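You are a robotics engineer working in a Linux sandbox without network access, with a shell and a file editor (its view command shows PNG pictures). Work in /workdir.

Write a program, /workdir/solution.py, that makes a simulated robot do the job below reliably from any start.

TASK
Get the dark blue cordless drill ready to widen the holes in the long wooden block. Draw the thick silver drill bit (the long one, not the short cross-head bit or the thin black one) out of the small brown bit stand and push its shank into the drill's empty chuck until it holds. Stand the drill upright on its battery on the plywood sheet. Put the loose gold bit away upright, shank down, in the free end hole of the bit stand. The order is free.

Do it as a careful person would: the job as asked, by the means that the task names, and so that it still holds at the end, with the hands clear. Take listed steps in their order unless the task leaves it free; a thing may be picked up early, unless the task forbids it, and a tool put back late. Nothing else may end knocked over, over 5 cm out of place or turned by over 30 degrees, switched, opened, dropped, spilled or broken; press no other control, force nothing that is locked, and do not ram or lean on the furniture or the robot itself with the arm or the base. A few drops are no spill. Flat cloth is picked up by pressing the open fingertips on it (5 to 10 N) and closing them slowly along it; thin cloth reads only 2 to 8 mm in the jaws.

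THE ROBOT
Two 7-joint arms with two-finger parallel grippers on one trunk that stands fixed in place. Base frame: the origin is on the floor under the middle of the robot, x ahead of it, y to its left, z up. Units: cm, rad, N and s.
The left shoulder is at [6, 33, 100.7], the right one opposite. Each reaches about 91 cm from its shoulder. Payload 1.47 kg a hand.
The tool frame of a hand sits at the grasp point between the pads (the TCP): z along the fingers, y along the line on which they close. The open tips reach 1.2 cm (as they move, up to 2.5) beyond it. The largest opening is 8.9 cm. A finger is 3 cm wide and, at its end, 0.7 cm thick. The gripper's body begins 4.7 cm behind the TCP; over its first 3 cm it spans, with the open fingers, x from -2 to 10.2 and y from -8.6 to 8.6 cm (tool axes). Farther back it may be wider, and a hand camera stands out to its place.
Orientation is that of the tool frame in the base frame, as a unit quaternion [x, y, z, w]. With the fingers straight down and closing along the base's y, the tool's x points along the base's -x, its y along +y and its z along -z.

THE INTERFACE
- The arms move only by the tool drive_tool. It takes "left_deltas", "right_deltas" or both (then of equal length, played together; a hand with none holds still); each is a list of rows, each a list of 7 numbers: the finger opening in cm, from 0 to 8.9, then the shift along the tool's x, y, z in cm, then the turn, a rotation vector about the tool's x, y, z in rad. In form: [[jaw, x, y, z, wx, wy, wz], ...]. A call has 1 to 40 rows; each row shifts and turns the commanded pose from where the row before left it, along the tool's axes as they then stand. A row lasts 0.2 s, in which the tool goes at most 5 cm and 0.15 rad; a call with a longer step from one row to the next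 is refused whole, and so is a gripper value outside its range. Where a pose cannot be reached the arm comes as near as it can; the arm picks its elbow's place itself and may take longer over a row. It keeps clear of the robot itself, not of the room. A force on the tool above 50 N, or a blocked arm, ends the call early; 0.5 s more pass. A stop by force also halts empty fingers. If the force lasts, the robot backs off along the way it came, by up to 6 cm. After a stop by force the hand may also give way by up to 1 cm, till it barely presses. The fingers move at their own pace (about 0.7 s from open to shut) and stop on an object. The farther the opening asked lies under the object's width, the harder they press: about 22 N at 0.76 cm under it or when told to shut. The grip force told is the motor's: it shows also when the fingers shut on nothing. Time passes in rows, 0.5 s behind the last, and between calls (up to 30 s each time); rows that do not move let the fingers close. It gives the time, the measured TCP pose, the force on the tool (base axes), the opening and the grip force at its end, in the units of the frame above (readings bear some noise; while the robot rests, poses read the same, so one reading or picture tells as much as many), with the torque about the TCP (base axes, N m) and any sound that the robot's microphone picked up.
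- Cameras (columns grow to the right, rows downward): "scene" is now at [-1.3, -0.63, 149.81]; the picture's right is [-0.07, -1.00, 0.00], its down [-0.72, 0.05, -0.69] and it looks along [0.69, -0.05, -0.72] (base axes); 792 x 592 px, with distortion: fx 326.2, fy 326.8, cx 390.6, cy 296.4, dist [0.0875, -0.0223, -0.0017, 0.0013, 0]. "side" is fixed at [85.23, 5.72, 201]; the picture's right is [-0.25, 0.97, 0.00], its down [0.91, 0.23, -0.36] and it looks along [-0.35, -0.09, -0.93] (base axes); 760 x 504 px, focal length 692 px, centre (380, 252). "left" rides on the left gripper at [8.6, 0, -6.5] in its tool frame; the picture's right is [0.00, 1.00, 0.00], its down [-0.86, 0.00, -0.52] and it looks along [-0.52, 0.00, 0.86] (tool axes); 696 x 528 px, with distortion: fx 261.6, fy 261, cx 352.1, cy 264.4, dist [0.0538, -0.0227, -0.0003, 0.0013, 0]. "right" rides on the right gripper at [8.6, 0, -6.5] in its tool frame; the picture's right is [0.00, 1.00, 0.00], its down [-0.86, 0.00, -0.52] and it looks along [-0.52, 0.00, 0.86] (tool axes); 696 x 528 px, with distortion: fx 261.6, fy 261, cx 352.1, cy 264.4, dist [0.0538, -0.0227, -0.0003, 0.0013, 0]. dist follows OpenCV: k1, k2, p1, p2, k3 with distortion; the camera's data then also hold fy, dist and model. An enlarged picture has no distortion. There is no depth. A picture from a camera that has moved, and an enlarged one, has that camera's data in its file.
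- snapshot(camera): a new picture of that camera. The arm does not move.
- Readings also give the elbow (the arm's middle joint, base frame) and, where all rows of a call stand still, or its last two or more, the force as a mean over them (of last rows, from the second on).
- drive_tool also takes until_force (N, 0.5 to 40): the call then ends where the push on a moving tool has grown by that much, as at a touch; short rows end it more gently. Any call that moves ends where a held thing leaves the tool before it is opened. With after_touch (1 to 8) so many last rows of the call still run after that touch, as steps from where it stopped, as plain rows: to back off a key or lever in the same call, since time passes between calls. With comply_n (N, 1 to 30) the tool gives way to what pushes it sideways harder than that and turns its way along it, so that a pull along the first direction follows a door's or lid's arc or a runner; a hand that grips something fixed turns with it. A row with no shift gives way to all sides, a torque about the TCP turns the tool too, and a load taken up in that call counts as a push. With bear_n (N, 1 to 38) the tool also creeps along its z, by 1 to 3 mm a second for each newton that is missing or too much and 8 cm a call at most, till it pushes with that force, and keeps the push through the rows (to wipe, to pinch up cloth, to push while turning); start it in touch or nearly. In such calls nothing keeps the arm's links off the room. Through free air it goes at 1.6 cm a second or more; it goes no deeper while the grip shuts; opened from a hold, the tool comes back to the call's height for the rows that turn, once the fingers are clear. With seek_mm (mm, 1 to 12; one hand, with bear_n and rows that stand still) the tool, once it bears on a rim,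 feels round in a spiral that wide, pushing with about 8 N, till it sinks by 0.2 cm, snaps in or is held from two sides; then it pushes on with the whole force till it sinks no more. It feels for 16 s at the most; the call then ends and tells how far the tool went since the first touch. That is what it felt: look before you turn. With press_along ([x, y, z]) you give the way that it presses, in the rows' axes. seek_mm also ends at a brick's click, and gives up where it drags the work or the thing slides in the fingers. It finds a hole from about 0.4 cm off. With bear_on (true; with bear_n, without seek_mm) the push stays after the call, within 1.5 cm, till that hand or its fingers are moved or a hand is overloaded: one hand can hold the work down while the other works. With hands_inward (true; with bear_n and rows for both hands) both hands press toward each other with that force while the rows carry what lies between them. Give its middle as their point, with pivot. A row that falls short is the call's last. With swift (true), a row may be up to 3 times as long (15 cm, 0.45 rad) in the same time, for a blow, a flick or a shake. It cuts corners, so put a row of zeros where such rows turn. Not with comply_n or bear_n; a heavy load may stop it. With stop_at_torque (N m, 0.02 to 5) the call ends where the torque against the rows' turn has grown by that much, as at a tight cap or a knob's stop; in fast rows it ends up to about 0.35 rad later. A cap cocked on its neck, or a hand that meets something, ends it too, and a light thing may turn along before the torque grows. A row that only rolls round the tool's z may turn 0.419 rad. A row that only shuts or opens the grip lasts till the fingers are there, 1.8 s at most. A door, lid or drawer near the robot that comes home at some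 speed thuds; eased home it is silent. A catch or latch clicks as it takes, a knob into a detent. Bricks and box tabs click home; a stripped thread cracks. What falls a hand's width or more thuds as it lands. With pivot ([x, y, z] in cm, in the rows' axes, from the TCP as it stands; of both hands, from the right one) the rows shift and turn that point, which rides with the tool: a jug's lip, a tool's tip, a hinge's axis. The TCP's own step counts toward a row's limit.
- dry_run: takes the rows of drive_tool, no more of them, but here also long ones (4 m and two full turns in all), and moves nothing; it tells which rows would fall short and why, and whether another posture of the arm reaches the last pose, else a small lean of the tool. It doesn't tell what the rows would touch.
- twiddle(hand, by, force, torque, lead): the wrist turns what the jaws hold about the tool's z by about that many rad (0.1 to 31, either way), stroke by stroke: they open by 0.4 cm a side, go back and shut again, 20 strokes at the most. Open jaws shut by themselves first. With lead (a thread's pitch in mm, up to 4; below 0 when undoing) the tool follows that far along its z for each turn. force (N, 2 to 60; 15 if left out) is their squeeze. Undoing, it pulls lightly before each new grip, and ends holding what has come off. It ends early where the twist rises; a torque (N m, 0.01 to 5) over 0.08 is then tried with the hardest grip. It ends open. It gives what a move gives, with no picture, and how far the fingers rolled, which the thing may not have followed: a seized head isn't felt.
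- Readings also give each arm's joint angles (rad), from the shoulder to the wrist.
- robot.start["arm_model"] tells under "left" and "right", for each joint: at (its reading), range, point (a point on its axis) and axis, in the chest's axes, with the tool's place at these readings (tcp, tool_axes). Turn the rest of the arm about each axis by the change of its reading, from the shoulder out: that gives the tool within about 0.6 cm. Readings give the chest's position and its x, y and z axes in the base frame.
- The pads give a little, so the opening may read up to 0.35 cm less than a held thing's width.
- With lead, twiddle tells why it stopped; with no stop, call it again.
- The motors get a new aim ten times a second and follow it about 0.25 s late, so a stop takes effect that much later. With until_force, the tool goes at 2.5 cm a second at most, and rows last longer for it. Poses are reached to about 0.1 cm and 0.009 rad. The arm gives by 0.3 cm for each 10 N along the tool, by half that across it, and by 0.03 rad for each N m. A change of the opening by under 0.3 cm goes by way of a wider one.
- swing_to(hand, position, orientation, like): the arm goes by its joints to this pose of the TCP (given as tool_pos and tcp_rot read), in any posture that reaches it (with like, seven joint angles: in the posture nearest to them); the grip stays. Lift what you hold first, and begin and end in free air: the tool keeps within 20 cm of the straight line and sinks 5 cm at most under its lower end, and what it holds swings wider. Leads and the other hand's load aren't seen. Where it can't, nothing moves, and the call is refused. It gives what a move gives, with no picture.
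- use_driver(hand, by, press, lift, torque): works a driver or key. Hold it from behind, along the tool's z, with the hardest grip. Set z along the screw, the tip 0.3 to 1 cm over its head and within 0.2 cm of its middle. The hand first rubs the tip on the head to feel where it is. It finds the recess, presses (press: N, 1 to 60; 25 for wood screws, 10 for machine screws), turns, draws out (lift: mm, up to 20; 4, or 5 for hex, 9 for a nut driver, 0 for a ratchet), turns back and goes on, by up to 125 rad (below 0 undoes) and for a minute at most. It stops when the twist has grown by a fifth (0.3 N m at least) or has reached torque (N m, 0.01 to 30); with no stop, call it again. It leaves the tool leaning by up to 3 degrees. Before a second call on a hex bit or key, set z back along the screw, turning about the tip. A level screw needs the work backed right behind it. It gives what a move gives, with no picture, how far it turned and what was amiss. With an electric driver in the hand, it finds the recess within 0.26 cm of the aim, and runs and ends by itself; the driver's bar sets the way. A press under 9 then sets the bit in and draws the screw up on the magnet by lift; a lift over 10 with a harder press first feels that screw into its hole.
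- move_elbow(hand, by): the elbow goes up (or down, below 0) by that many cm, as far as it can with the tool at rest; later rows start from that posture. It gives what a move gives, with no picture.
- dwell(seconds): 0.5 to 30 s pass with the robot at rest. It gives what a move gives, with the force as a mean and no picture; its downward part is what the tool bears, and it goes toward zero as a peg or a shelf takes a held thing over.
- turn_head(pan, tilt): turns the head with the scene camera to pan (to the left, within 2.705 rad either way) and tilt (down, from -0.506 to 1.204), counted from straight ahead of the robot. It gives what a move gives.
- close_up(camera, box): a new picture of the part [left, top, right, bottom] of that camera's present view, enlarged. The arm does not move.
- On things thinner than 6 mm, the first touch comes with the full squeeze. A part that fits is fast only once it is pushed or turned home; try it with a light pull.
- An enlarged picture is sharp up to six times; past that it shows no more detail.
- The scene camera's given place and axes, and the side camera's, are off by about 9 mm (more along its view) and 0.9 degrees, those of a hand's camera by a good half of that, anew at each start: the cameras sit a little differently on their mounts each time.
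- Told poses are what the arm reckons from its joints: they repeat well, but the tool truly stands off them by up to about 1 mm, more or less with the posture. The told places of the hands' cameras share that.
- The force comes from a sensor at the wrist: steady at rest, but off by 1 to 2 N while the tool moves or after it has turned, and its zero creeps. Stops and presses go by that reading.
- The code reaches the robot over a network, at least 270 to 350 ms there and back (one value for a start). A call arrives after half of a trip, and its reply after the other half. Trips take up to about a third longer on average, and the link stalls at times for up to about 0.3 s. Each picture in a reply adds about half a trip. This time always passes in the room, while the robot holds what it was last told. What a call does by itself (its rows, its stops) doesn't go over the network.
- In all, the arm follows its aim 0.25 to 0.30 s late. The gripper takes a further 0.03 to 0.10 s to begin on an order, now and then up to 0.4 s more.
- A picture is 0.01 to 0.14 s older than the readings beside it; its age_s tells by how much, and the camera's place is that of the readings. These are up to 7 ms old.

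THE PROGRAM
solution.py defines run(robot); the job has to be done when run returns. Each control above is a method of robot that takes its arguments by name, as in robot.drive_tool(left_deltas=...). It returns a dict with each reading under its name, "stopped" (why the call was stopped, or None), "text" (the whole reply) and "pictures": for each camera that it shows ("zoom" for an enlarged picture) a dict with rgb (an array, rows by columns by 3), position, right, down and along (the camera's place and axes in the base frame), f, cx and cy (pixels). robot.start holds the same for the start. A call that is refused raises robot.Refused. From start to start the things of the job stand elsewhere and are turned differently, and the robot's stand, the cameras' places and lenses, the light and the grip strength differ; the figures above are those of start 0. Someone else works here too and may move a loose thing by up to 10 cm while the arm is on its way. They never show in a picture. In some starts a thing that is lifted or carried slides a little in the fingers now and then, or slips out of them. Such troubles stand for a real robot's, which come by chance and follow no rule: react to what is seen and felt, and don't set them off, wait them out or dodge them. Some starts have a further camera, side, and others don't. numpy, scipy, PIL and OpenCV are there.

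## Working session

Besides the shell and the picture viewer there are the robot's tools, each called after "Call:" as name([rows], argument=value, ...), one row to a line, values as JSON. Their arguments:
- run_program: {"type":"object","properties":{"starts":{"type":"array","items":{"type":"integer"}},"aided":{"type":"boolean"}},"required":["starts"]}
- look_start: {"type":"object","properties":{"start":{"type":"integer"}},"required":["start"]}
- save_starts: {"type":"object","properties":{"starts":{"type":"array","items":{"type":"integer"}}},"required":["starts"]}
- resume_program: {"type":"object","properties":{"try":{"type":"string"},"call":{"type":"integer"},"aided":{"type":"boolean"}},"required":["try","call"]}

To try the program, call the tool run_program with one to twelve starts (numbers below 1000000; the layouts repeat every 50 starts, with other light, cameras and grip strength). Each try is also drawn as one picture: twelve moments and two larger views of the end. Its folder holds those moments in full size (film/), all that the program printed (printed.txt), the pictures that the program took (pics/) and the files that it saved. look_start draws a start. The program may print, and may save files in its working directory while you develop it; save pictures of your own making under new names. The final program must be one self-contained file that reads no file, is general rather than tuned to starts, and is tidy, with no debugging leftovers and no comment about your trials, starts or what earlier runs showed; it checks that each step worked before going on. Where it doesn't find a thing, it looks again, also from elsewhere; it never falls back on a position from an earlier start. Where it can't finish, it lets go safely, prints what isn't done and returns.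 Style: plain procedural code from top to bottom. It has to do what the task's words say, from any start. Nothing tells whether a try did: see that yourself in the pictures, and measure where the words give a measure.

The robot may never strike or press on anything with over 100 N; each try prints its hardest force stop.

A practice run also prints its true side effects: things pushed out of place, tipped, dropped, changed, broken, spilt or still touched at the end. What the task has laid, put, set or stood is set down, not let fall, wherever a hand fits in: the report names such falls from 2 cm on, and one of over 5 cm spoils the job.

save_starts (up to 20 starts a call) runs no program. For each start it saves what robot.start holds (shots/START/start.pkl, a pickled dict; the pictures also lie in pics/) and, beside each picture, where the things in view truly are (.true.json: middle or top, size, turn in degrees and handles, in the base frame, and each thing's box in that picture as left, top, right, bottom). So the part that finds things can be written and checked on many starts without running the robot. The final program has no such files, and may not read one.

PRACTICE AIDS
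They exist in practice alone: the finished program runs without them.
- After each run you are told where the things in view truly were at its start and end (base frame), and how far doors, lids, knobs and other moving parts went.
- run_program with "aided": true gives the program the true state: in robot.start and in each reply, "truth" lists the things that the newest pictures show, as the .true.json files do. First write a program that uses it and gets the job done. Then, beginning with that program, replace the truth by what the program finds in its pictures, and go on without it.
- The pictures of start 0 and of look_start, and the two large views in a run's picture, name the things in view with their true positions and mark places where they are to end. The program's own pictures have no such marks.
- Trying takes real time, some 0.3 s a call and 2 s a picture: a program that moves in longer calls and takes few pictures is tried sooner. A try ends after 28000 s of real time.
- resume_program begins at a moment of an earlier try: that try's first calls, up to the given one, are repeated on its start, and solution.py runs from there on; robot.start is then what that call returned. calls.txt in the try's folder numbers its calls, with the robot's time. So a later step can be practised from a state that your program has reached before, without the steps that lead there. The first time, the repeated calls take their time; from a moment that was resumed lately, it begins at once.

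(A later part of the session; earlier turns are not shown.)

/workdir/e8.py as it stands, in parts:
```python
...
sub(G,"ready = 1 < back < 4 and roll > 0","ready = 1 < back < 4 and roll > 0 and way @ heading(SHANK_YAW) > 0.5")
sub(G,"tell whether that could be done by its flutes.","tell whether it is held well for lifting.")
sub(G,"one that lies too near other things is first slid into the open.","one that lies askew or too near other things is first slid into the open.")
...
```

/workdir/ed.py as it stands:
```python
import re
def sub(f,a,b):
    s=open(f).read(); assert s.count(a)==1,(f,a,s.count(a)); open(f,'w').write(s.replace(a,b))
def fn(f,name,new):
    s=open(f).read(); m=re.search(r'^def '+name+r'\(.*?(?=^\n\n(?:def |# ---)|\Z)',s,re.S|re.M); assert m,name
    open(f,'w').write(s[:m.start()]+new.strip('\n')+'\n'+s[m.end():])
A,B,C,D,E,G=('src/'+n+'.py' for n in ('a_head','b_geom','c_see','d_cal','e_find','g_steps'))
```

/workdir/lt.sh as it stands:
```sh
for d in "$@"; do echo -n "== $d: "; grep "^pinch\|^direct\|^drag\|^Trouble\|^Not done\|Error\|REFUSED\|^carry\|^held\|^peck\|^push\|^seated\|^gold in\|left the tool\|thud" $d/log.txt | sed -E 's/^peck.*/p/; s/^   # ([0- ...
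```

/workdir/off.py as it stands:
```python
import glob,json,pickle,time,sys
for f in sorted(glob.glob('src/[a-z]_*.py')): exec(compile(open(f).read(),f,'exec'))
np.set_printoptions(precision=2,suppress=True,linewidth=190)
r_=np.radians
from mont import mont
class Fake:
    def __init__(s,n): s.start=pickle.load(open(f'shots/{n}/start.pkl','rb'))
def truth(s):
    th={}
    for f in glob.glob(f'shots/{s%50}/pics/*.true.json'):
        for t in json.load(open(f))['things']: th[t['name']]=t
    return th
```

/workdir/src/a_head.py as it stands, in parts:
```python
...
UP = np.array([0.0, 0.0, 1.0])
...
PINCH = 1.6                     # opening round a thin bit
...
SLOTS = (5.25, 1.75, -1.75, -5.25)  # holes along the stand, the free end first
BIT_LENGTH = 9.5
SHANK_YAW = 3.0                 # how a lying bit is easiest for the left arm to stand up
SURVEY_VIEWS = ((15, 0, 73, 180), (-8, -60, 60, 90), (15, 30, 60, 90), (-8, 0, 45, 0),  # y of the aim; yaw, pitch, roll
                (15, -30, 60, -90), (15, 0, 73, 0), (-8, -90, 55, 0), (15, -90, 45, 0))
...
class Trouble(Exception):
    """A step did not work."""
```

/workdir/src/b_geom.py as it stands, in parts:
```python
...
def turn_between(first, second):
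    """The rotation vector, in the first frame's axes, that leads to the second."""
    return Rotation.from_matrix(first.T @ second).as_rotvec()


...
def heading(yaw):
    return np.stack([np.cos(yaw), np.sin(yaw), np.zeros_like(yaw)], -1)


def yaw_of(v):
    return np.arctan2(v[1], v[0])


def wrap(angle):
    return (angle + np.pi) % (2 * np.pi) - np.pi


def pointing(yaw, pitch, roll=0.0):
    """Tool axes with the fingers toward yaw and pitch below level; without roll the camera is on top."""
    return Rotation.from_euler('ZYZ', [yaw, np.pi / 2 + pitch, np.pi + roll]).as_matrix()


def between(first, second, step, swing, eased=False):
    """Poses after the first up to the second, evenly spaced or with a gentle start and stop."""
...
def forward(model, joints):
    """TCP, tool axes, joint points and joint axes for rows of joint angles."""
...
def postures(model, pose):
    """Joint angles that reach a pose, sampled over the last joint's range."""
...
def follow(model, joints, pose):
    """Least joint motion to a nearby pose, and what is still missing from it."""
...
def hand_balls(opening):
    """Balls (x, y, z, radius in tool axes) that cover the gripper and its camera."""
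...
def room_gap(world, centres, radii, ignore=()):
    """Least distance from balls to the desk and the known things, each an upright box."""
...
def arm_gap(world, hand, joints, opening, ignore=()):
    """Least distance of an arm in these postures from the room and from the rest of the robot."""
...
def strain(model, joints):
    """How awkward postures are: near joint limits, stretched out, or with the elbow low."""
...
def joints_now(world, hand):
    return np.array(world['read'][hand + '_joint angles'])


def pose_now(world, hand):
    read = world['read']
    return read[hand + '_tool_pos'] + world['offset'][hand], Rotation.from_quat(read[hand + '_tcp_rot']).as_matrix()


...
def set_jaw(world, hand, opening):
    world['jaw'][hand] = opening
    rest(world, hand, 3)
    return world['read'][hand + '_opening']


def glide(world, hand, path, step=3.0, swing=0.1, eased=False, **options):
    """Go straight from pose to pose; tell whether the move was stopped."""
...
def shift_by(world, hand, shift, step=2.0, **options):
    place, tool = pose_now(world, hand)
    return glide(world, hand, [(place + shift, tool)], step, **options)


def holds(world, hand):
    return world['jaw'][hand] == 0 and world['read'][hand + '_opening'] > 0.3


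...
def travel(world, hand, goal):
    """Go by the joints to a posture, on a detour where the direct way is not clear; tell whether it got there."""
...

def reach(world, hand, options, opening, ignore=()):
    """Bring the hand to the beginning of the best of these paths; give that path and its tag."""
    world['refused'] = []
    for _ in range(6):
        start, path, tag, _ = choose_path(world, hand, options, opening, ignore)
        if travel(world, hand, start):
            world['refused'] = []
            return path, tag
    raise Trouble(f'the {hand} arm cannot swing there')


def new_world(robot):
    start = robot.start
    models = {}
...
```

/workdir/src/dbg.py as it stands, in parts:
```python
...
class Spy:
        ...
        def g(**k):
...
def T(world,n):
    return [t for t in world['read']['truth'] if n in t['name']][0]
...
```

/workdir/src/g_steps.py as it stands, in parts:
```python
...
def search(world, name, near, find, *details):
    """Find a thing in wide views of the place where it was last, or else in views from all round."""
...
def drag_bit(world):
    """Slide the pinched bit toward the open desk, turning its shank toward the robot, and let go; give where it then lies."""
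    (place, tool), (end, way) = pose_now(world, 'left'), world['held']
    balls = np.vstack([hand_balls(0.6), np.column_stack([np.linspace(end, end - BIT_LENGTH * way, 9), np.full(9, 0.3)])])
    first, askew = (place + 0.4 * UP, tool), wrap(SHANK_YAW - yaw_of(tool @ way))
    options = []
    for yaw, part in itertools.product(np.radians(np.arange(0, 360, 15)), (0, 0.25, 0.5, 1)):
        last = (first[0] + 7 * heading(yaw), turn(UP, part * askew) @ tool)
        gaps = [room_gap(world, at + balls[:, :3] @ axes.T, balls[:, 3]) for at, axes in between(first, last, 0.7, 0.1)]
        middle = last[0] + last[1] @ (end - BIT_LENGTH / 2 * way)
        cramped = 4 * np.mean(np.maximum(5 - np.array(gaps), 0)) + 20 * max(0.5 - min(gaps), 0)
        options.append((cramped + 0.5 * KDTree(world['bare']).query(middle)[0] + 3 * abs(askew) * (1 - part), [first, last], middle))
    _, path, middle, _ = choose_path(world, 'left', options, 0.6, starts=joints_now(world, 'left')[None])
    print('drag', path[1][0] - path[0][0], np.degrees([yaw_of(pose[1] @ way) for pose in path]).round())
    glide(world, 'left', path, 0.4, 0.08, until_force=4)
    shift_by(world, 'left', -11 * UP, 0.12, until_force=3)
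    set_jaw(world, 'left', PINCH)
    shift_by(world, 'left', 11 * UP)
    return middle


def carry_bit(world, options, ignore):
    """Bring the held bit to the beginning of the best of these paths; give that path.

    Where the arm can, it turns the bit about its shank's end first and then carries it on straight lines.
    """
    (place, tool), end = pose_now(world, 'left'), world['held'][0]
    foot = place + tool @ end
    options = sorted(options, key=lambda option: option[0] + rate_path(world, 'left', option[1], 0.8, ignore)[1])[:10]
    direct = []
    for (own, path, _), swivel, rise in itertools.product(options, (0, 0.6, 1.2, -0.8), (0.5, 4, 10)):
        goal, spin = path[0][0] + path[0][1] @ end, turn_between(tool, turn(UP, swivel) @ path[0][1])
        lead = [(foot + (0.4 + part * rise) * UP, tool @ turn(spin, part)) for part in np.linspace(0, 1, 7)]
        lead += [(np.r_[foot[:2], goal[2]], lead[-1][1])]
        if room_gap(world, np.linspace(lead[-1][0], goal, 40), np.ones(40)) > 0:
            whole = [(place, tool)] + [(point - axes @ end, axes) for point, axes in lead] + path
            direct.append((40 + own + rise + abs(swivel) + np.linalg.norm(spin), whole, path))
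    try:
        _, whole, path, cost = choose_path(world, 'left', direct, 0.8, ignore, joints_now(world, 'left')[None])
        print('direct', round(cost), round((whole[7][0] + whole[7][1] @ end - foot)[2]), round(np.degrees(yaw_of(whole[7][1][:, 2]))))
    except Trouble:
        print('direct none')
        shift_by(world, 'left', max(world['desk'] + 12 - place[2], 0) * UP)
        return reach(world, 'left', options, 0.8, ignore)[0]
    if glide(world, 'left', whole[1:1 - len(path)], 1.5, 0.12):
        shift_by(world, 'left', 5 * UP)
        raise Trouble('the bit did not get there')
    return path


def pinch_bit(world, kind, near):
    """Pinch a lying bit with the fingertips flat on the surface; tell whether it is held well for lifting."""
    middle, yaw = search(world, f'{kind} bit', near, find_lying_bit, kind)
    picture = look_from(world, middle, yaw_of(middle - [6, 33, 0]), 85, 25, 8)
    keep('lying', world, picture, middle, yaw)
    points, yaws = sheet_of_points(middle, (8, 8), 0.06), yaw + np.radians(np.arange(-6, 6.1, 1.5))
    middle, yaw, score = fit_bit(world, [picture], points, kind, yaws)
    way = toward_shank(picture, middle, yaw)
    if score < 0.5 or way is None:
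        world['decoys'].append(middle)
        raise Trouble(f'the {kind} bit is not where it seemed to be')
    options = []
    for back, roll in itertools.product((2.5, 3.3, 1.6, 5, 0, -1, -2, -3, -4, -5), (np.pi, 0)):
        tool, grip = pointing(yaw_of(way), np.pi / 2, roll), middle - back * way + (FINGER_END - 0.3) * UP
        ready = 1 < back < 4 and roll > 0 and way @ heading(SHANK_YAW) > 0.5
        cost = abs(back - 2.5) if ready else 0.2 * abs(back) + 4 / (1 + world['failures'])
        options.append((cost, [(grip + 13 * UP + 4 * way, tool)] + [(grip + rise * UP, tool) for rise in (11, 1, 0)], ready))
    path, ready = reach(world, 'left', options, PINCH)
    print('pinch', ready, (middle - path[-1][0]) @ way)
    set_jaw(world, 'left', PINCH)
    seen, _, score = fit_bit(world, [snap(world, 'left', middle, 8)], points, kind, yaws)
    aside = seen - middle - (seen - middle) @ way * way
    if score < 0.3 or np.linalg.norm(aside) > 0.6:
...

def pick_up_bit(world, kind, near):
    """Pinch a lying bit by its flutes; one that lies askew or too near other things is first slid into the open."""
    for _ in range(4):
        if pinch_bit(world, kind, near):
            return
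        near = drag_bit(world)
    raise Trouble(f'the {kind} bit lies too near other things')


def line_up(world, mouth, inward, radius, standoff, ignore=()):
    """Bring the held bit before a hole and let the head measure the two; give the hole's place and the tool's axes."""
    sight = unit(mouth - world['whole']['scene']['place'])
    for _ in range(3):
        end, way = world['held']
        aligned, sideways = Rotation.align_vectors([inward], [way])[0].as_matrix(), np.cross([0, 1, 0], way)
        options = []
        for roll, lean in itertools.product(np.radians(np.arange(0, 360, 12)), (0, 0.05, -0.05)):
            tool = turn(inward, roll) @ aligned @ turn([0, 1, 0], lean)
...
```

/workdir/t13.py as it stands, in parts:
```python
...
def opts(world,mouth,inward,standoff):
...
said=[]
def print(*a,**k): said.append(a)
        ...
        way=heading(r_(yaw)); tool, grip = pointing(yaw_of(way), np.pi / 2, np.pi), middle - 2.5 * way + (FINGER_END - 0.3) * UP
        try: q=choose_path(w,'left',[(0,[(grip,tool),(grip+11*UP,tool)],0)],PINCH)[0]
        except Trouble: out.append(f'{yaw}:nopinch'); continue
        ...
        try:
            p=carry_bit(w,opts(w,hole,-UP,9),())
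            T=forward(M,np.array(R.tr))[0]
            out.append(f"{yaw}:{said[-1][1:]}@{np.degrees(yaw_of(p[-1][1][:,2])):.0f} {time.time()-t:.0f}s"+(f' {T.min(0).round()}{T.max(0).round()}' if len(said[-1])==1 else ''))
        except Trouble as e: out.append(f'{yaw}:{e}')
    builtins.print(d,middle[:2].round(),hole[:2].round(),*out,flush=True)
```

Call:
run_program(starts=[17,26,15,33,2,27], aided=true)

```text
start 17: the program ran to its end; ended at 468 s after 212 calls; force stops 0; side effects: none; picture: runs/036_start17/film.png
truly, at the start (base frame, cm): drill chuck middle [70.0, 31.1, 106.2], turned to -0.0 degrees (shut 0.0, open 360.0); cordless angle drill middle [70.0, 33.1, 94.4], turned -90.0 degrees; plywood sheet top [67.0, -22.0, 76.2], turned 90.0 degrees; gold drill bit middle [59.7, 20.0, 75.3], turned 90.0 degrees; first bit stand hole top [59.5, 36.3, 76.0], turned 44.0 degrees
truly, at the end (base frame, cm): drill chuck middle [53.1, -19.9, 107.4], turned to -2.1 degrees (shut 0.0, open 360.0); cordless angle drill middle [54.7, -21.2, 95.6], turned 142.0 degrees; plywood sheet top [67.0, -22.0, 76.2], turned 90.0 degrees; gold drill bit middle [59.5, 36.5, 80.7], turned 41.0 degrees; first bit stand hole top [59.5, 36.3, 76.0], turned 44.0 degrees; thick silver drill bit middle [49.7, -17.3, 107.4], turned -128.0 degrees; drill direction switch middle [55.1, -22.0, 97.4], slid to 0.5 (shut -0.5, open 0.5)
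truly, parts that move: drill chuck turns from 0 (shut) to 360 (open) degrees: -0 at the start, -2.2 to -0 on the way, -2.1 at the end; drill direction switch slides from -5 (shut) to 5 (open) mm: 5 at the start, 5 to 5 on the way, 5 at the end; drill trigger slides from 0 (shut) to 7 (open) mm: -0 at the start, -0 to -0 on the way, -0 at the end; sleep key slides from 0 (shut) to 2 (open) mm: -0 at the start, -0 to -0 on the way, -0 at the end; mute key slides from 0 (shut) to 2 (open) mm: -0 at the start, -0 to -0 on the way, -0 at the end; zoom key slides from 0 (shut) to 2 (open) mm: -0 at the start, -0 to -0 on the way, -0 at the end; escape key slides from 0 (shut) to 4 (open) mm: -0 at the start, -0 to -0 on the way, -0 at the end; sliding clamp jaw slides from 0 (shut) to 135 (open) mm: 41.7 at the start, 41.7 to 41.7 on the way, 41.7 at the end

start 26: the program ran to its end; ended at 477 s after 225 calls; force stops 0; side effects: none; picture: runs/036_start26/film.png
truly, at the start (base frame, cm): drill chuck middle [65.0, 21.1, 106.2], turned to -0.0 degrees (shut 0.0, open 360.0); cordless angle drill middle [65.0, 23.1, 94.4], turned -90.0 degrees; plywood sheet top [62.0, -32.0, 76.2], turned 90.0 degrees; gold drill bit middle [54.7, 10.0, 75.3], turned 90.0 degrees; first bit stand hole top [68.7, 2.5, 76.0], turned 11.0 degrees; drill direction switch middle [65.5, 23.9, 96.2], slid to 0.5 (shut -0.5, open 0.5)
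truly, at the end (base frame, cm): drill chuck middle [50.1, -29.0, 107.4], turned to 4.3 degrees (shut 0.0, open 360.0); cordless angle drill middle [51.7, -30.3, 95.6], turned 142.0 degrees; plywood sheet top [62.0, -32.0, 76.2], turned 90.0 degrees; gold drill bit middle [68.7, 2.5, 80.7], turned 6.0 degrees; first bit stand hole top [68.7, 2.5, 76.0], turned 11.0 degrees; thick silver drill bit middle [46.7, -26.3, 107.4], turned -128.0 degrees; drill direction switch middle [52.0, -31.2, 97.4], slid to 0.5 (shut -0.5, open 0.5); drill trigger middle [51.4, -30.0, 94.1], slid to -0.0 (shut 0.0, open 0.7)
truly, parts that move: drill chuck turns from 0 (shut) to 360 (open) degrees: -0 at the start, -0 to 4.3 on the way, 4.3 at the end; drill direction switch slides from -5 (shut) to 5 (open) mm: 5 at the start, 5 to 5 on the way, 5 at the end; drill trigger slides from 0 (shut) to 7 (open) mm: -0 at the start, -0 to -0 on the way, -0 at the end; sleep key slides from 0 (shut) to 2 (open) mm: -0 at the start, -0 to -0 on the way, -0 at the end; mute key slides from 0 (shut) to 2 (open) mm: -0 at the start, -0 to -0 on the way, -0 at the end; quieter key slides from 0 (shut) to 2 (open) mm: -0 at the start, -0 to -0 on the way, -0 at the end; louder key slides from 0 (shut) to 2 (open) mm: -0 at the start, -0 to -0 on the way, -0 at the end; zoom key slides from 0 (shut) to 2 (open) mm: -0 at the start, -0 to -0 on the way, -0 at the end

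start 15: the program ran to its end; ended at 542 s after 256 calls; force stops 0; side effects: none; picture: runs/036_start15/film.png
truly, at the start (base frame, cm): drill chuck middle [70.0, 26.1, 106.2], turned to -0.0 degrees (shut 0.0, open 360.0); cordless angle drill middle [70.0, 28.1, 94.4], turned -90.0 degrees; plywood sheet top [67.0, -27.0, 76.2], turned 90.0 degrees; gold drill bit middle [59.7, 15.0, 75.3], turned 90.0 degrees; first bit stand hole top [61.4, 9.8, 76.0], turned 158.0 degrees
truly, at the end (base frame, cm): drill chuck middle [52.8, -24.7, 107.4], turned to -0.1 degrees (shut 0.0, open 360.0); cordless angle drill middle [54.4, -25.9, 95.6], turned 143.0 degrees; plywood sheet top [67.0, -27.0, 76.2], turned 90.0 degrees; gold drill bit middle [61.4, 9.9, 80.7], turned 15.0 degrees; first bit stand hole top [61.4, 9.8, 76.0], turned 158.0 degrees; thick silver drill bit middle [49.3, -22.1, 107.4], turned 53.0 degrees; drill direction switch middle [54.7, -26.8, 97.4], slid to 0.5 (shut -0.5, open 0.5); drill trigger middle [54.1, -25.6, 94.1], slid to -0.0 (shut 0.0, open 0.7)
truly, parts that move: drill chuck turns from 0 (shut) to 360 (open) degrees: -0 at the start, -0.2 to -0 on the way, -0.1 at the end; drill direction switch slides from -5 (shut) to 5 (open) mm: 5 at the start, 5 to 5 on the way, 5 at the end; drill trigger slides from 0 (shut) to 7 (open) mm: -0 at the start, -0 to -0 on the way, -0 at the end; sleep key slides from 0 (shut) to 2 (open) mm: -0 at the start, -0 to -0 on the way, -0 at the end; mute key slides from 0 (shut) to 2 (open) mm: -0 at the start, -0 to -0 on the way, -0 at the end; escape key slides from 0 (shut) to 4 (open) mm: -0 at the start, -0 to -0 on the way, -0 at the end; zoom key slides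 from 0 (shut) to 2 (open) mm: -0 at the start, -0 to -0 on the way, -0 at the end; sliding clamp jaw slides from 0 (shut) to 135 (open) mm: 41.7 at the start, 41.7 to 41.7 on the way, 41.7 at the end

start 33: the program ran to its end; ended at 635 s after 296 calls; force stops 0; side effects: none; picture: runs/036_start33/film.png
truly, at the start (base frame, cm): drill chuck middle [60.0, 26.0, 106.2], turned to -0.0 degrees (shut 0.0, open 360.0); cordless angle drill middle [60.0, 28.1, 94.4], turned -90.0 degrees; plywood sheet top [57.0, -27.0, 76.2], turned 90.0 degrees; gold drill bit middle [49.7, 15.0, 75.3], turned 90.0 degrees; first bit stand hole top [62.8, 7.8, 76.0], turned -90.0 degrees; wooden block middle [50.7, -9.2, 80.6], turned 90.0 degrees; bar clamp middle [37.4, 0.5, 68.1], turned 152.0 degrees; drill direction switch middle [60.5, 28.9, 96.2], slid to 0.5 (shut -0.5, open 0.5)
truly, at the end (base frame, cm): drill chuck middle [53.7, -24.6, 107.4], turned to -0.9 degrees (shut 0.0, open 360.0); cordless angle drill middle [55.2, -25.9, 95.6], turned 137.0 degrees; plywood sheet top [57.0, -27.0, 76.2], turned 90.0 degrees; gold drill bit middle [62.7, 7.7, 80.7], turned 36.0 degrees; first bit stand hole top [62.8, 7.8, 76.0], turned -90.0 degrees; thick silver drill bit middle [50.5, -21.6, 107.4], turned -133.0 degrees; drill direction switch middle [55.4, -26.9, 97.4], slid to 0.5 (shut -0.5, open 0.5); drill trigger middle [54.8, -25.6, 94.1], slid to -0.0 (shut 0.0, open 0.7)
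truly, parts that move: drill chuck turns from 0 (shut) to 360 (open) degrees: -0 at the start, -0.9 to -0 on the way, -0.9 at the end; drill direction switch slides from -5 (shut) to 5 (open) mm: 5 at the start, 5 to 5 on the way, 5 at the end; drill trigger slides from 0 (shut) to 7 (open) mm: -0 at the start, -0 to -0 on the way, -0 at the end; sleep key slides from 0 (shut) to 2 (open) mm: -0 at the start, -0 to -0 on the way, -0 at the end; mute key slides from 0 (shut) to 2 (open) mm: -0 at the start, -0 to -0 on the way, -0 at the end; quieter key slides from 0 (shut) to 2 (open) mm: -0 at the start, -0 to -0 on the way, -0 at the end; escape key slides from 0 (shut) to 4 (open) mm: -0 at the start, -0 to -0 on the way, -0 at the end; louder key slides from 0 (shut) to 2 (open) mm: -0 at the start, -0 to -0 on the way, -0 at the end

start 2: the program ran to its end; ended at 479 s after 209 calls; force stops 0; side effects: none; picture: runs/036_start2/film.png
truly, at the start (base frame, cm): drill chuck middle [65.0, 26.1, 106.2], turned to -0.0 degrees (shut 0.0, open 360.0); cordless angle drill middle [65.0, 28.1, 94.4], turned -90.0 degrees; plywood sheet top [62.0, -27.0, 76.2], turned 90.0 degrees; gold drill bit middle [54.7, 15.0, 75.3], turned 90.0 degrees; first bit stand hole top [52.9, 21.8, 76.0], turned -7.0 degrees
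truly, at the end (base frame, cm): drill chuck middle [54.9, -25.1, 107.4], turned to -0.9 degrees (shut 0.0, open 360.0); cordless angle drill middle [56.4, -26.6, 95.6], turned 136.0 degrees; plywood sheet top [62.0, -27.0, 76.2], turned 90.0 degrees; gold drill bit middle [52.9, 21.8, 80.7], turned -2.0 degrees; first bit stand hole top [52.9, 21.8, 76.0], turned -7.0 degrees; thick silver drill bit middle [51.8, -22.1, 107.4], turned -134.0 degrees; drill direction switch middle [56.6, -27.5, 97.4], slid to 0.5 (shut -0.5, open 0.5); drill trigger middle [56.1, -26.3, 94.1], slid to -0.0 (shut 0.0, open 0.7)
truly, parts that move: drill chuck turns from 0 (shut) to 360 (open) degrees: -0 at the start, -0.9 to -0 on the way, -0.9 at the end; drill direction switch slides from -5 (shut) to 5 (open) mm: 5 at the start, 5 to 5 on the way, 5 at the end; drill trigger slides from 0 (shut) to 7 (open) mm: -0 at the start, -0 to -0 on the way, -0 at the end; sleep key slides from 0 (shut) to 2 (open) mm: -0 at the start, -0 to -0 on the way, -0 at the end; mute key slides from 0 (shut) to 2 (open) mm: -0 at the start, -0 to -0 on the way, -0 at the end; escape key slides from 0 (shut) to 4 (open) mm: -0 at the start, -0 to -0 on the way, -0 at the end; zoom key slides from 0 (shut) to 2 (open) mm: -0 at the start, -0 to -0 on the way, -0 at the end; quieter key slides from 0 (shut) to 2 (open) mm: -0 at the start, -0 to -0 on the way, -0 at the end

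start 27: the program ran to its end; ended at 561 s after 245 calls; force stops 0; side effects: none; picture: runs/036_start27/film.png
truly, at the start (base frame, cm): drill chuck middle [65.0, 26.0, 106.2], turned to -0.0 degrees (shut 0.0, open 360.0); cordless angle drill middle [65.0, 28.1, 94.4], turned -90.0 degrees; plywood sheet top [62.0, -27.0, 76.2], turned 90.0 degrees; gold drill bit middle [54.8, 15.0, 75.3], turned 90.0 degrees; first bit stand hole top [55.5, 10.3, 76.0], turned -179.0 degrees
truly, at the end (base frame, cm): drill chuck middle [53.7, -24.7, 107.4], turned to 0.5 degrees (shut 0.0, open 360.0); cordless angle drill middle [55.2, -26.1, 95.6], turned 138.0 degrees; plywood sheet top [62.0, -27.0, 76.2], turned 90.0 degrees; gold drill bit middle [55.3, 10.4, 80.7], turned -29.0 degrees; first bit stand hole top [55.5, 10.3, 76.0], turned -179.0 degrees; thick silver drill bit middle [50.5, -21.8, 107.4], turned 48.0 degrees; drill direction switch middle [55.5, -27.0, 97.4], slid to 0.5 (shut -0.5, open 0.5); drill trigger middle [54.9, -25.8, 94.1], slid to -0.0 (shut 0.0, open 0.7)
truly, parts that move: drill chuck turns from 0 (shut) to 360 (open) degrees: -0 at the start, -0 to 0.5 on the way, 0.5 at the end; drill direction switch slides from -5 (shut) to 5 (open) mm: 5 at the start, 5 to 5 on the way, 5 at the end; drill trigger slides from 0 (shut) to 7 (open) mm: -0 at the start, -0 to -0 on the way, -0 at the end; sleep key slides from 0 (shut) to 2 (open) mm: -0 at the start, -0 to -0 on the way, -0 at the end; mute key slides from 0 (shut) to 2 (open) mm: -0 at the start, -0 to -0 on the way, -0 at the end; zoom key slides from 0 (shut) to 2 (open) mm: -0 at the start, -0 to -0 on the way, -0 at the end; escape key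 slides from 0 (shut) to 4 (open) mm: -0 at the start, -0 to -0 on the way, -0 at the end; sliding clamp jaw slides from 0 (shut) to 135 (open) mm: 41.7 at the start, 41.7 to 41.7 on the way, 41.7 at the end
```

```bash
cd /workdir; sh lt.sh runs/036* | sed 's/Trouble in putting the gold bit away/T/g'; grep SEEN runs/036_start17/log.txt | grep -v " key \|drill\|bit" | cut -c8-120
```

```text
== runs/036_start15: carry 95 [ 57. -26. 106.17];direct 43 1 -1;held [0.12 0. 7.62] 90.00 0.85;p;push 14 2.57 True;pinch False -2.0;T: the fingers missed the gold bit;pinch True 2.50;direct 45 1 -96;held [-7.23 0. 2.07] 180.0 0.96;p;seated True 2.32;gold in 1.0;
== runs/036_start17: carry 95 [ 57. -21. 106.22];direct 45 1 32;held [-0.07 0. 7.77] 92.00 0.90;p;push 14 2.77 True;pinch True 2.5;direct 52 4 -72;held [-7.33 0. 2.11] 181.0 0.97;p;seated True 2.29;gold in 1.0;
== runs/036_start2: carry 95 [ 57. -26. 106.09];direct 47 1 25;held [-0.03 0. 7.4 ] 90.00 0.95;p;p;push 14 2.35 True;pinch True 2.5;direct 52 4 -130;held [-7.24 0. 2.03] 180.0 0.94;p;seated True 2.25;gold in 1.0;
== runs/036_start26: carry 95 [ 57. -31. 106.37];direct 44 1 -4;held [-0.05 0. 8.45] 90.00 0.95;p;p;push 14 2.48 True;REF;pinch True 2.5;direct 46 1 -130;held [-7.24 0. 2.15] 180.0 0.98;p;p;seated True 2.26;gold in 1.0;
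== runs/036_start27: carry 95 [ 57. -26. 106.1];direct 45 1 -7;held [-0.04 0. 7.57] 90.00 0.96;p;push 14 2.73 True;pinch False -5.0;drag [-3.5 6.06 0. ] [-180. -180.];pinch True 2.5;direct 55 1 -142;held [-7.42 0. 2. ] 181.0 0.90;p;seated True 2.31;gold in 1.0;
== runs/036_start33: carry 105 [ 57. -26. 106.27];direct 45 1 -8;held [0.16 0. 7.64] 89.00 0.89;p;push 14 2.45 True;pinch True 2.5;T: the fingers missed the gold bit;pinch True 2.50;direct none;224 travel<reach<carry_bit<line_up thud;T: the left arm was stopped on its way;pinch True 2.50;direct none;REF;held [-6.92 0. 2.18] 178.0 0.53;p;seated True 2.33;gold in 1.0;
 plywood sheet [54.0, 40.0] 90.0
 bar clamp [47.4, 5.5, 68.1] [12.2, 2.8, 30.9] 152.0 [52.7, 83.6]
 wooden block [60.7, -4.2, 80.6] [8.9, 35.5, 8.9] 90.0 [76.2, 85.1]
 two amp-hour battery pack [70.0, 32.8, 78.6] [13.0, 7.6, 7.2] -90.0 [75.0, 82.2]
 masking tape strip [86.1, 25.8, 75.0] [16.1, 1.4, 0.0] 172.0 [75.0, 75.0]
 sliding clamp jaw [44.7, 6.9, 67.6]
 clamp pump lever [39.4, 9.8, 63.6]
```

```bash
cd /workdir && grep SEEN runs/036_start17/log.txt | grep " key " | cut -c8-100 | sed -n '1p;5p;20p;40p;60p;$p'; grep -n "carry_bit\|feel_for" runs/036_start33/log.txt | tail -8 | cut -c1-220; cat > t14.py <<'E'
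exec(open('t13.py').read().split('import builtins')[0])
for d in sys.argv[1:]:
    w,a=pickle.load(open(sorted(glob.glob(f'runs/{d}/*lying.pkl'))[-1],'rb'))
    middle=a[1]; hole=w['stand'][0]+SLOTS[0]*heading(w['stand'][1]); M=w['model']['left']
    print(M['range'].T, middle, hole)
    w['held']=(np.array([-7.25,0,2.15]),np.array([-1.,0,0]))
    for own,path,tag in opts(w,hole,-UP,9)[::3]:
        y=round(np.degrees(yaw_of(path[0][1][:,2])))
        if not -150<y<40: continue
        balls=hand_balls(0.8)
        gap = min(room_gap(w, place + balls[:, :3] @ tool.T, balls[:, 3]) for place, tool in path)
        Q=postures(M,path[-1]); g=arm_gap(w,'left',Q,0.8) if len(Q) else []; 
        print(y,'own %.1f hand gap %.1f'%(own,gap),len(Q))
        if gap>0.2 and len(Q):
            s=strain(M,Q); ok=(g>0.2)&(s<60)
            key=np.sign(Q[:,4])*2+np.sign(Q[:,6])+np.sign(Q[:,5])*4
            for k in np.unique(key[ok]):
                m=np.where(ok&(key==k))[0]; i=m[s[m].argmin()]; print('     ',len(m),Q[i],'%.1f %.1f'%(s[i],g[i]),forward(M,Q[i])[2][0,3].round())
E
python3 t14.py 036_start33 034_start18
```

```text
 sleep key [82.8, 53.4, 77.2]
 f-one key [86.5, 56.5, 77.3]
 f-seven key [86.0, 68.9, 77.3]
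342:   # 224 travel<reach<carry_bit<line_up l t 481.0 [59.26, 19.43, 96.93] F [0.0, 0.7, 0.7] op 0.0 22.7 q [-0.5  0.4  0.5  1.7  0.7  1.3  1.2] (left hand): the held thing left the tool {'heard': 'thud'}
402:   # 261 play<glide<shift_by<carry_bit l t 560.0 [51.09, 23.15, 86.94] F [-0.1, 0.0, 0.2] op 0.56 27.1 q [ 0.4  0.1 -0.2  2.2  0.   0.8  0.4]  
403:   # 262 travel<reach<carry_bit<line_up l t 564.5 [58.66, 12.48, 96.23] F [0.4, 0.6, 0.0] op 0.56 27.3 q [-0.5  0.3  0.6  2.1  1.2  1.   1.6]  
405:   # 263 travel<reach<carry_bit<line_up l t 567.9 [63.85, 12.31, 101.88] F [0.6, 0.6, -0.3] op 0.56 27.1 q [-1.   0.4  1.4  2.1  2.3  0.4  1.3]  
406:   # 264 travel<reach<carry_bit<line_up l t 570.2 [62.19, 8.27, 94.59] F [0.1, 0.8, -0.2] op 0.56 26.9 q [-1.   1.2  1.4  2.2  2.7  0.6  2.3]  
418:   # 271 play<glide<feel_for_hole<stow_bit l t 580.3 [61.0, 9.05, 86.5] F [0.0, -0.2, -0.1] op 0.56 26.7 q [-1.   1.3  1.2  2.2  2.5  0.7  2.3]  
419:   # 272 play<glide<feel_for_hole<stow_bit l t 589.1 [60.93, 9.03, 84.87] F [0.0, 0.1, -0.3] op 0.56 26.9 q [-1.   1.4  1.2  2.2  2.5  0.7  2.3]  
420:   # 273 play<glide<feel_for_hole<stow_bit l t 591.1 [60.94, 9.0, 84.49] F [-0.1, 0.0, 0.0] op 0.56 26.6 q [-1.   1.4  1.2  2.2  2.5  0.7  2.3]  
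[[-3.05 -2.02 -3.05 -0.05 -3.05 -1.66 -3.05]
 [ 3.05  2.06  3.05  3.16  3.05  3.11  3.05]] [48.68 22.96 75.42] [62.77  7.88 78.47]
36 own 2.8 hand gap -6.8 58
24 own 4.1 hand gap -6.1 72
12 own 5.4 hand gap -5.8 46
0 own 5.2 hand gap -2.5 90
-12 own 3.8 hand gap 1.9 98
      6 [-0.78  1.41  1.1   2.33  2.83  1.38  2.03] 6.0 1.5 [ 30.  50. 103.]
-24 own 2.6 hand gap 1.6 110
      2 [ 1.42  0.93 -0.89  2.33 -2.84  1.24 -2.54] 3.1 0.3 [ 14.   8. 116.]
      26 [-0.8   1.2   1.04  2.31  2.73  1.13  2.28] 1.7 1.6 [ 29.  50. 109.]
-36 own 1.4 hand gap 1.1 93
      38 [-0.81  1.1   1.01  2.24  2.49  0.91  2.54] 0.3 1.1 [ 28.  50. 111.]
-48 own 0.5 hand gap 0.3 93
      16 [ 0.79  0.74 -0.6   2.28  2.66  1.56 -2.69] 1.6 0.3 [ 24.  19. 119.]
      29 [-0.91  1.22  1.1   2.13  2.13  0.63  2.75] 2.1 0.3 [ 27.  52. 108.]
-60 own 0.0 hand gap -0.7 56
-72 own 0.0 hand gap -2.1 82
-84 own 0.0 hand gap -1.7 64
-96 own 0.0 hand gap -1.6 45
-108 own 0.0 hand gap -2.1 35
-120 own 0.7 hand gap -0.8 0
-132 own 1.6 hand gap 0.3 0
-144 own 2.8 hand gap 1.0 0
[[-3.05 -2.02 -3.05 -0.05 -3.05 -1.66 -3.05]
 [ 3.05  2.06  3.05  3.16  3.05  3.11  3.05]] [44.   14.14 75.45] [56.18 17.41 78.5 ]
36 own 3.9 hand gap -5.6 88
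24 own 5.2 hand gap -0.4 95
12 own 5.4 hand gap 2.0 79
      14 [-0.29  0.81  0.88  2.56 -2.61  1.9   2.64] 1.0 2.0 [ 30.  36. 119.]
0 own 4.1 hand gap 2.0 99
      12 [ 1.8   1.04 -1.03  2.51 -2.27  0.9  -2.59] 0.5 0.4 [  4.   6. 113.]
      4 [-0.22  0.61  0.68  2.64 -2.8   1.69  2.8 ] 4.5 2.0 [ 26.  34. 122.]
      8 [-0.93  1.3   1.01  2.65  2.85  1.72  2.08] 4.4 1.9 [ 27.  54. 106.]
-12 own 2.9 hand gap 1.9 95
      22 [ 1.77  1.11 -1.02  2.59 -2.53  1.12 -2.34] 0.3 0.8 [  5.   5. 111.]
      22 [-1.08  1.19  1.01  2.64  2.69  1.38  2.18] 1.4 1.9 [ 23.  56. 109.]
-24 own 1.8 hand gap 1.6 96
      14 [ 1.66  1.18 -1.01  2.65 -2.72  1.43 -2.18] 1.7 1.6 [  8.   5. 109.]
      38 [-1.11  1.01  0.99  2.59  2.52  1.15  2.44] 0.3 1.6 [ 22.  55. 114.]
-36 own 0.9 hand gap 1.1 103
      7 [ 1.54  1.35 -1.02  2.64 -2.83  1.74 -2.03] 5.0 1.1 [ 11.   4. 104.]
      8 [ 0.89  0.65 -0.74  2.64  2.8   1.73 -2.75] 3.8 1.1 [ 22.  19. 122.]
      38 [-1.28  1.16  1.08  2.48  2.22  0.78  2.54] 0.4 1.1 [ 19.  58. 110.]
-48 own 0.2 hand gap 0.3 70
      1 [-1.51  1.84  1.34  2.31  1.82 -0.02  2.54] 21.1 0.3 [13. 61. 92.]
      1 [ 1.41  1.57 -1.05  2.57 -2.83  2.04 -1.87] 11.2 0.2 [15.  5. 98.]
      18 [ 0.88  0.82 -0.88  2.54  2.58  1.92 -2.64] 0.9 0.3 [ 24.  17. 118.]
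      12 [-1.34  1.27  1.17  2.38  1.82  0.51  2.85] 4.0 0.3 [ 17.  60. 107.]
-60 own 0.0 hand gap -0.7 102
-72 own 0.0 hand gap -2.1 95
-84 own 0.0 hand gap -1.7 81
-96 own 0.1 hand gap -1.6 57
-108 own 0.7 hand gap -2.1 52
-120 own 1.6 hand gap -0.8 44
-132 own 2.7 hand gap 0.3 0
-144 own 3.9 hand gap 1.0 0
```

```bash
cd /workdir && grep -n "choose_path\|rate_path" src/[a-z]_*.py | cut -c1-150 && cat > e9.py <<'E'
exec(open('ed.py').read())
fn(B,'rate_path','''
def rate_path(world, hand, path, opening, ignore, starts):
    """The best of these postures for going straight from pose to pose, and its cost."""
    model = world['model'][hand]
    if len(starts) == 0:
        return None, np.inf
    starts = starts[np.argsort(strain(model, starts))[:40]]
    joints, gap, worst = starts, arm_gap(world, hand, starts, opening, ignore), strain(model, starts)
    for first, second in zip(path, path[1:]):
        for pose in between(first, second, 3.0, 0.12):
            after, miss = follow(model, joints, pose)
            jerk = np.maximum(abs(after - joints).max(1) - 0.25, 0)
            worst = np.maximum(worst, strain(model, after) + 30 * jerk + 100 * (miss > 0.01))
            joints, gap = after, np.minimum(gap, arm_gap(world, hand, after, opening, ignore))
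    change = (starts - joints_now(world, hand)) ** 2
    cost = worst + 2 * np.maximum(2 - gap, 0) ** 2 + 100 * (gap < 0.2) + 0.04 * change.sum(1) + 0.4 * holds(world, hand) * change[:, 4]
    return starts[cost.argmin()], cost.min()
''')
fn(B,'choose_path','''
def choose_path(world, hand, options, opening, ignore=(), from_here=False):
    """Of (own cost, path, tag) options, the best as (first posture, path, tag); all None if none is clear."""
    best, least = (None, None, None), 45 if from_here else 90
    balls = hand_balls(opening)
    for own, path, tag in sorted(options, key=lambda option: option[0]):
        gap = min(room_gap(world, place + balls[:, :3] @ tool.T, balls[:, 3], ignore) for place, tool in path)
        if gap > 0.2 and own + 2 * max(2 - gap, 0) ** 2 < least - 0.3:
            starts = joints_now(world, hand)[None] if from_here else postures(world['model'][hand], path[0])
            start, cost = rate_path(world, hand, path, opening, ignore, starts)
            if own + cost < least:
                best, least = (start, path, tag), own + cost
    return best
''')
fn(B,'reach','''
def reach(world, hand, options, opening, ignore=()):
    """Bring the hand to the beginning of the best of these paths; give that path and its tag."""
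    world['refused'] = []
    for _ in range(6):
        start, path, tag = choose_path(world, hand, options, opening, ignore)
        if start is None:
            break
        if travel(world, hand, start):
            world['refused'] = []
            return path, tag
    raise Trouble(f'the {hand} arm has no clear way there')
''')
fn(G,'carry_bit','''
def raise_bit(world):
    """Stand the pinched bit up about its shank's end, so that it cannot fall far, and lift it; tell whether there is room."""
    (place, tool), end = pose_now(world, 'left'), world['held'][0]
    foot = place + tool @ end + 0.4 * UP
    options = []
    for yaw, rise in itertools.product(np.radians(np.arange(-150, -65, 10)), (0.5, 2, 4, 7, 11)):
        upright = pointing(yaw, 0)
        ends = [(foot, tool)] + between((foot, tool), (foot + rise * UP, upright), 3, 0.35) + [(foot + 12 * UP, upright)]
        options.append((rise + abs(yaw + 1.5), [(point - axes @ end, axes) for point, axes in ends], None))
    path = choose_path(world, 'left', options, 0.8, from_here=True)[1]
    print('raise', path and (round((path[-2][0] + path[-2][1] @ end - foot)[2]), round(np.degrees(yaw_of(path[-1][1][:, 2])))))
    if path and glide(world, 'left', path, 1.5, 0.12):
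        shift_by(world, 'left', 8 * UP)
    return path is not None


def carry_bit(world, options, ignore):
    """Bring the held bit to the beginning of the best of these paths, on a straight line if the arm can; give that path."""
    here, end = pose_now(world, 'left'), world['held'][0]
    straight = []
    for own, path, _ in options:
        ends = np.array([place + tool @ end for place, tool in between(here, path[0], 1, 0.1)])
        if room_gap(world, ends, np.ones(len(ends))) > 0:
            straight.append((own + np.linalg.norm(turn_between(here[1], path[0][1])), [here] + path, path))
    path = choose_path(world, 'left', straight, 0.8, ignore, from_here=True)[2]
    print('direct', path is not None)
    if path is None:
        return reach(world, 'left', options, 0.8, ignore)[0]
    if glide(world, 'left', path[:1], 1.5, 0.12):
        raise Trouble('the left arm was stopped on its way')
    return path
''')
fn(G,'pick_up_bit','''
def pick_up_bit(world, kind, near):
    """Take a lying bit up by its flutes; one that lies askew or too near other things is first slid into the open."""
    for _ in range(4):
        if pinch_bit(world, kind, near) and raise_bit(world):
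            break
        near = drag_bit(world)
    if not holds(world, 'left'):
        raise Trouble(f'the {kind} bit did not come up with the fingers')
''')
sub(G," and way @ heading(SHANK_YAW) > 0.5","")
sub(G,"tell whether it is held well for lifting.","tell whether that could be done by its flutes.")
sub(G,"wrap(SHANK_YAW - ","wrap(np.pi - ")
sub(A,"SHANK_YAW = 3.0                 # how a lying bit is easiest for the left arm to stand up\n","")
sub(G,"""    _, path, middle, _ = choose_path(world, 'left', options, 0.6, starts=joints_now(world, 'left')[None])
    print('drag', path[1][0] - path[0][0], np.degrees([yaw_of(pose[1] @ way) for pose in path]).round())
    glide(world, 'left', path, 0.4, 0.08, until_force=4)
    shift_by(world, 'left', -11 * UP, 0.12, until_force=3)
    set_jaw(world, 'left', PINCH)
    shift_by(world, 'left', 11 * UP)
    return middle
""","""    path = choose_path(world, 'left', options, 0.6, from_here=True)[1] or min(options, key=lambda option: option[0])[1]
    print('drag', path[1][0] - path[0][0], np.degrees([yaw_of(pose[1] @ way) for pose in path]).round())
    glide(world, 'left', path, 0.4, 0.08, until_force=4)
    shift_by(world, 'left', -11 * UP, 0.12, until_force=3)
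    set_jaw(world, 'left', PINCH)
    shift_by(world, 'left', 11 * UP)
    return pose_now(world, 'left')[0] - 13 * UP
""")
sub(G,"[first, last], middle))","[first, last], None))")
s=open(G).read()
import re
m=re.search(r'^def carry_bit\(.*?(?=^def )',s,re.S|re.M); t=m.group(0); s=s.replace(t,''); s=s.replace('def line_up(',t+'def line_up('); open(G,'w').write(s)
E
python3 e9.py && python3 - <<'E'
s=open('t13.py').read()
s=s.replace("            p=carry_bit(w,opts(w,hole,-UP,9),())","""            ok=raise_bit(w); r=said[-1][1]
            if not ok: out.append(f'{yaw}:noraise'); continue
            R.tr=[]; p=carry_bit(w,opts(w,hole,-UP,9),())""")
a=s.index('            out.append(f"{yaw}:{said'); b=s.index('        except Trouble as e')
s=s[:a]+"""            out.append(f"{yaw}:{r}@{np.degrees(yaw_of(p[-1][1][:,2])):.0f} {time.time()-t:.0f}s"+('' if said[-1][1] else f' {T.min(0).round()}{T.max(0).round()} dn{forward(M,np.array(R.tr))[1][:,2,2].min():.1f}'))\n"""+s[b:]
open('t13.py','w').write(s)
E
(python3 t13.py "(180,90,0)" $(cd runs; ls -d 033* 036*33 | grep -v t17) > o1.txt 2>&1 & python3 t13.py "(180,225,270)" $(cd runs; ls -d 031* 034* | grep -v t17) > o2.txt 2>&1; wait; cat o1.txt o2.txt)
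```

```text
src/b_geom.py:162:def rate_path(world, hand, path, opening, ignore=(), starts=None):
src/b_geom.py:182:def choose_path(world, hand, options, opening, ignore=(), starts=None):
src/b_geom.py:189:            start, cost = rate_path(world, hand, path, opening, ignore, starts)
src/b_geom.py:305:        start, path, tag, _ = choose_path(world, hand, options, opening, ignore)
src/g_steps.py:285:    _, path, middle, _ = choose_path(world, 'left', options, 0.6, starts=joints_now(world, 'left')[None])
src/g_steps.py:301:    options = sorted(options, key=lambda option: option[0] + rate_path(world, 'left', option[1], 0.8, ignore)[1])[:10]
src/g_steps.py:311:        _, whole, path, cost = choose_path(world, 'left', direct, 0.8, ignore, joints_now(world, 'left')[None])
033_start10 [60. 15.] [69.  8.] 180:(4, -100)@-84 3s 90:(0, -90)@-84 0s 0:(0, -90)@-72 1s
033_start11 [54. 15.] [46. 27.] 180:(2, -140)@-84 1s 90:(4, -120)@-96 1s 0:(0, -110)@-84 1s
033_start13 [55. 15.] [44. 30.] 180:(4, -110)@-84 1s 90:(0, -90)@-96 0s 0:(0, -90)@-72 1s
033_start14 [55. 15.] [70.  9.] 180:(0, -100)@-84 2s 90:(0, -100)@-84 1s 0:(0, -90)@-72 1s
033_start16 [55. 20.] [56. 11.] 180:(0, -100)@-84 0s 90:(0, -90)@-96 0s 0:(0, -90)@-84 1s
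033_start18 [49. 12.] [56. 17.] 180:(0, -100)@-36 3s [44. 12. 95.][ 73.  20. 109.] dn-0.0 90:(0, -90)@-36 3s [49. 18. 95.][ 68.  34. 112.] dn-0.0 0:(7, -100)@-36 3s [54. 14. 95.][ 68.  21. 108.] dn-0.0
033_start19 [55. 15.] [58. 23.] 180:(7, -130)@-96 1s 90:(7, -90)@-84 0s 0:(7, -100)@-84 1s
033_start22 [58. 20.] [72.  6.] 180:(0, -110)@-84 2s 90:(0, -90)@-84 0s 0:(0, -90)@-84 2s
033_start4 [60. 15.] [73.  8.] 180:(0, -110)@-72 3s 90:(0, -90)@-72 0s 0:(0, -80)@-72 1s
033_start6 [70. 14.] [60. 28.] 180:(0, -100)@-72 2s 90:(0, -80)@-84 0s 0:(0, -80)@-72 2s
Traceback (most recent call last):
  File "/workdir/t13.py", line 38, in <module>
    w['read']=R.setq(q); w['held']=(np.array([-7.25,0,2.15]),np.array([-1.,0,0]))
              ~~~~~~^^^
  File "/workdir/t13.py", line 6, in setq
    r=dict(s.w['read']); p,R=forward(s.w['model']['left'],q)[:2]
                             ~~~~~~~^^^^^^^^^^^^^^^^^^^^^^^^
  File "src/b_geom.py", line 55, in forward
    for point, axis, angles in zip(model['point'], model['axis'], (joints - model['at']).T):
                                                                   ~~~~~~~^~~~~~~~~~~~~
TypeError: unsupported operand type(s) for -: 'NoneType' and 'float'
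031_start0 [52. 25.] [53. 14.] 180:(0, -110)@-96 1s 225:(0, -110)@-84 1s 270:(11, -90)@-96 5s [52. 15. 89.][ 70.  29. 110.] dn-1.0
031_start12 [60. 15.] [68.  8.] 180:(0, -110)@-84 2s 225:(11, -70)@-84 4s [56.  8. 90.][ 84.  30. 105.] dn-0.6 270:noraise
031_start15 [64. 22.] [61. 10.] 180:(0, -90)@-84 1s 225:(4, -110)@-96 3s 270:(11, -80)@-96 5s [61. 10. 94.][ 80.  25. 127.] dn-0.8
031_start20 [48. 17.] [67. 11.] 180:(0, -130)@-84 1s 225:(0, -130)@-84 2s 270:noraise
031_start3 [54. 10.] [54. 22.] 180:(2, -140)@-84 1s 225:(11, -80)@-84 5s [51.  9. 90.][ 68.  23. 113.] dn-0.6 270:noraise
031_start9 [55. 15.] [54.  7.] 180:(0, -100)@-96 1s 225:(7, -70)@-96 5s [50.  8. 85.][62. 29. 96.] dn-1.0 270:noraise
034_start18 [44. 14.] [56. 17.] 180:(0, -120)@-36 3s [40. 16. 95.][ 63.  25. 107.] dn-0.0 225:(4, -120)@-36 3s [42. 11. 95.][ 64.  19. 110.] dn-0.0 270:noraise
034_start21 [55. 15.] [85. 26.] 180:(0, -110)@-60 2s 225:(7, -70)@48 7s [51. 14. 93.][ 88.  25. 105.] dn-0.5 270:noraise
Traceback (most recent call last):
  File "/workdir/t13.py", line 38, in <module>
    w['read']=R.setq(q); w['held']=(np.array([-7.25,0,2.15]),np.array([-1.,0,0]))
              ~~~~~~^^^
  File "/workdir/t13.py", line 6, in setq
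    r=dict(s.w['read']); p,R=forward(s.w['model']['left'],q)[:2]
                             ~~~~~~~^^^^^^^^^^^^^^^^^^^^^^^^
  File "src/b_geom.py", line 55, in forward
    for point, axis, angles in zip(model['point'], model['axis'], (joints - model['at']).T):
                                                                   ~~~~~~~^~~~~~~~~~~~~
TypeError: unsupported operand type(s) for -: 'NoneType' and 'float'
```

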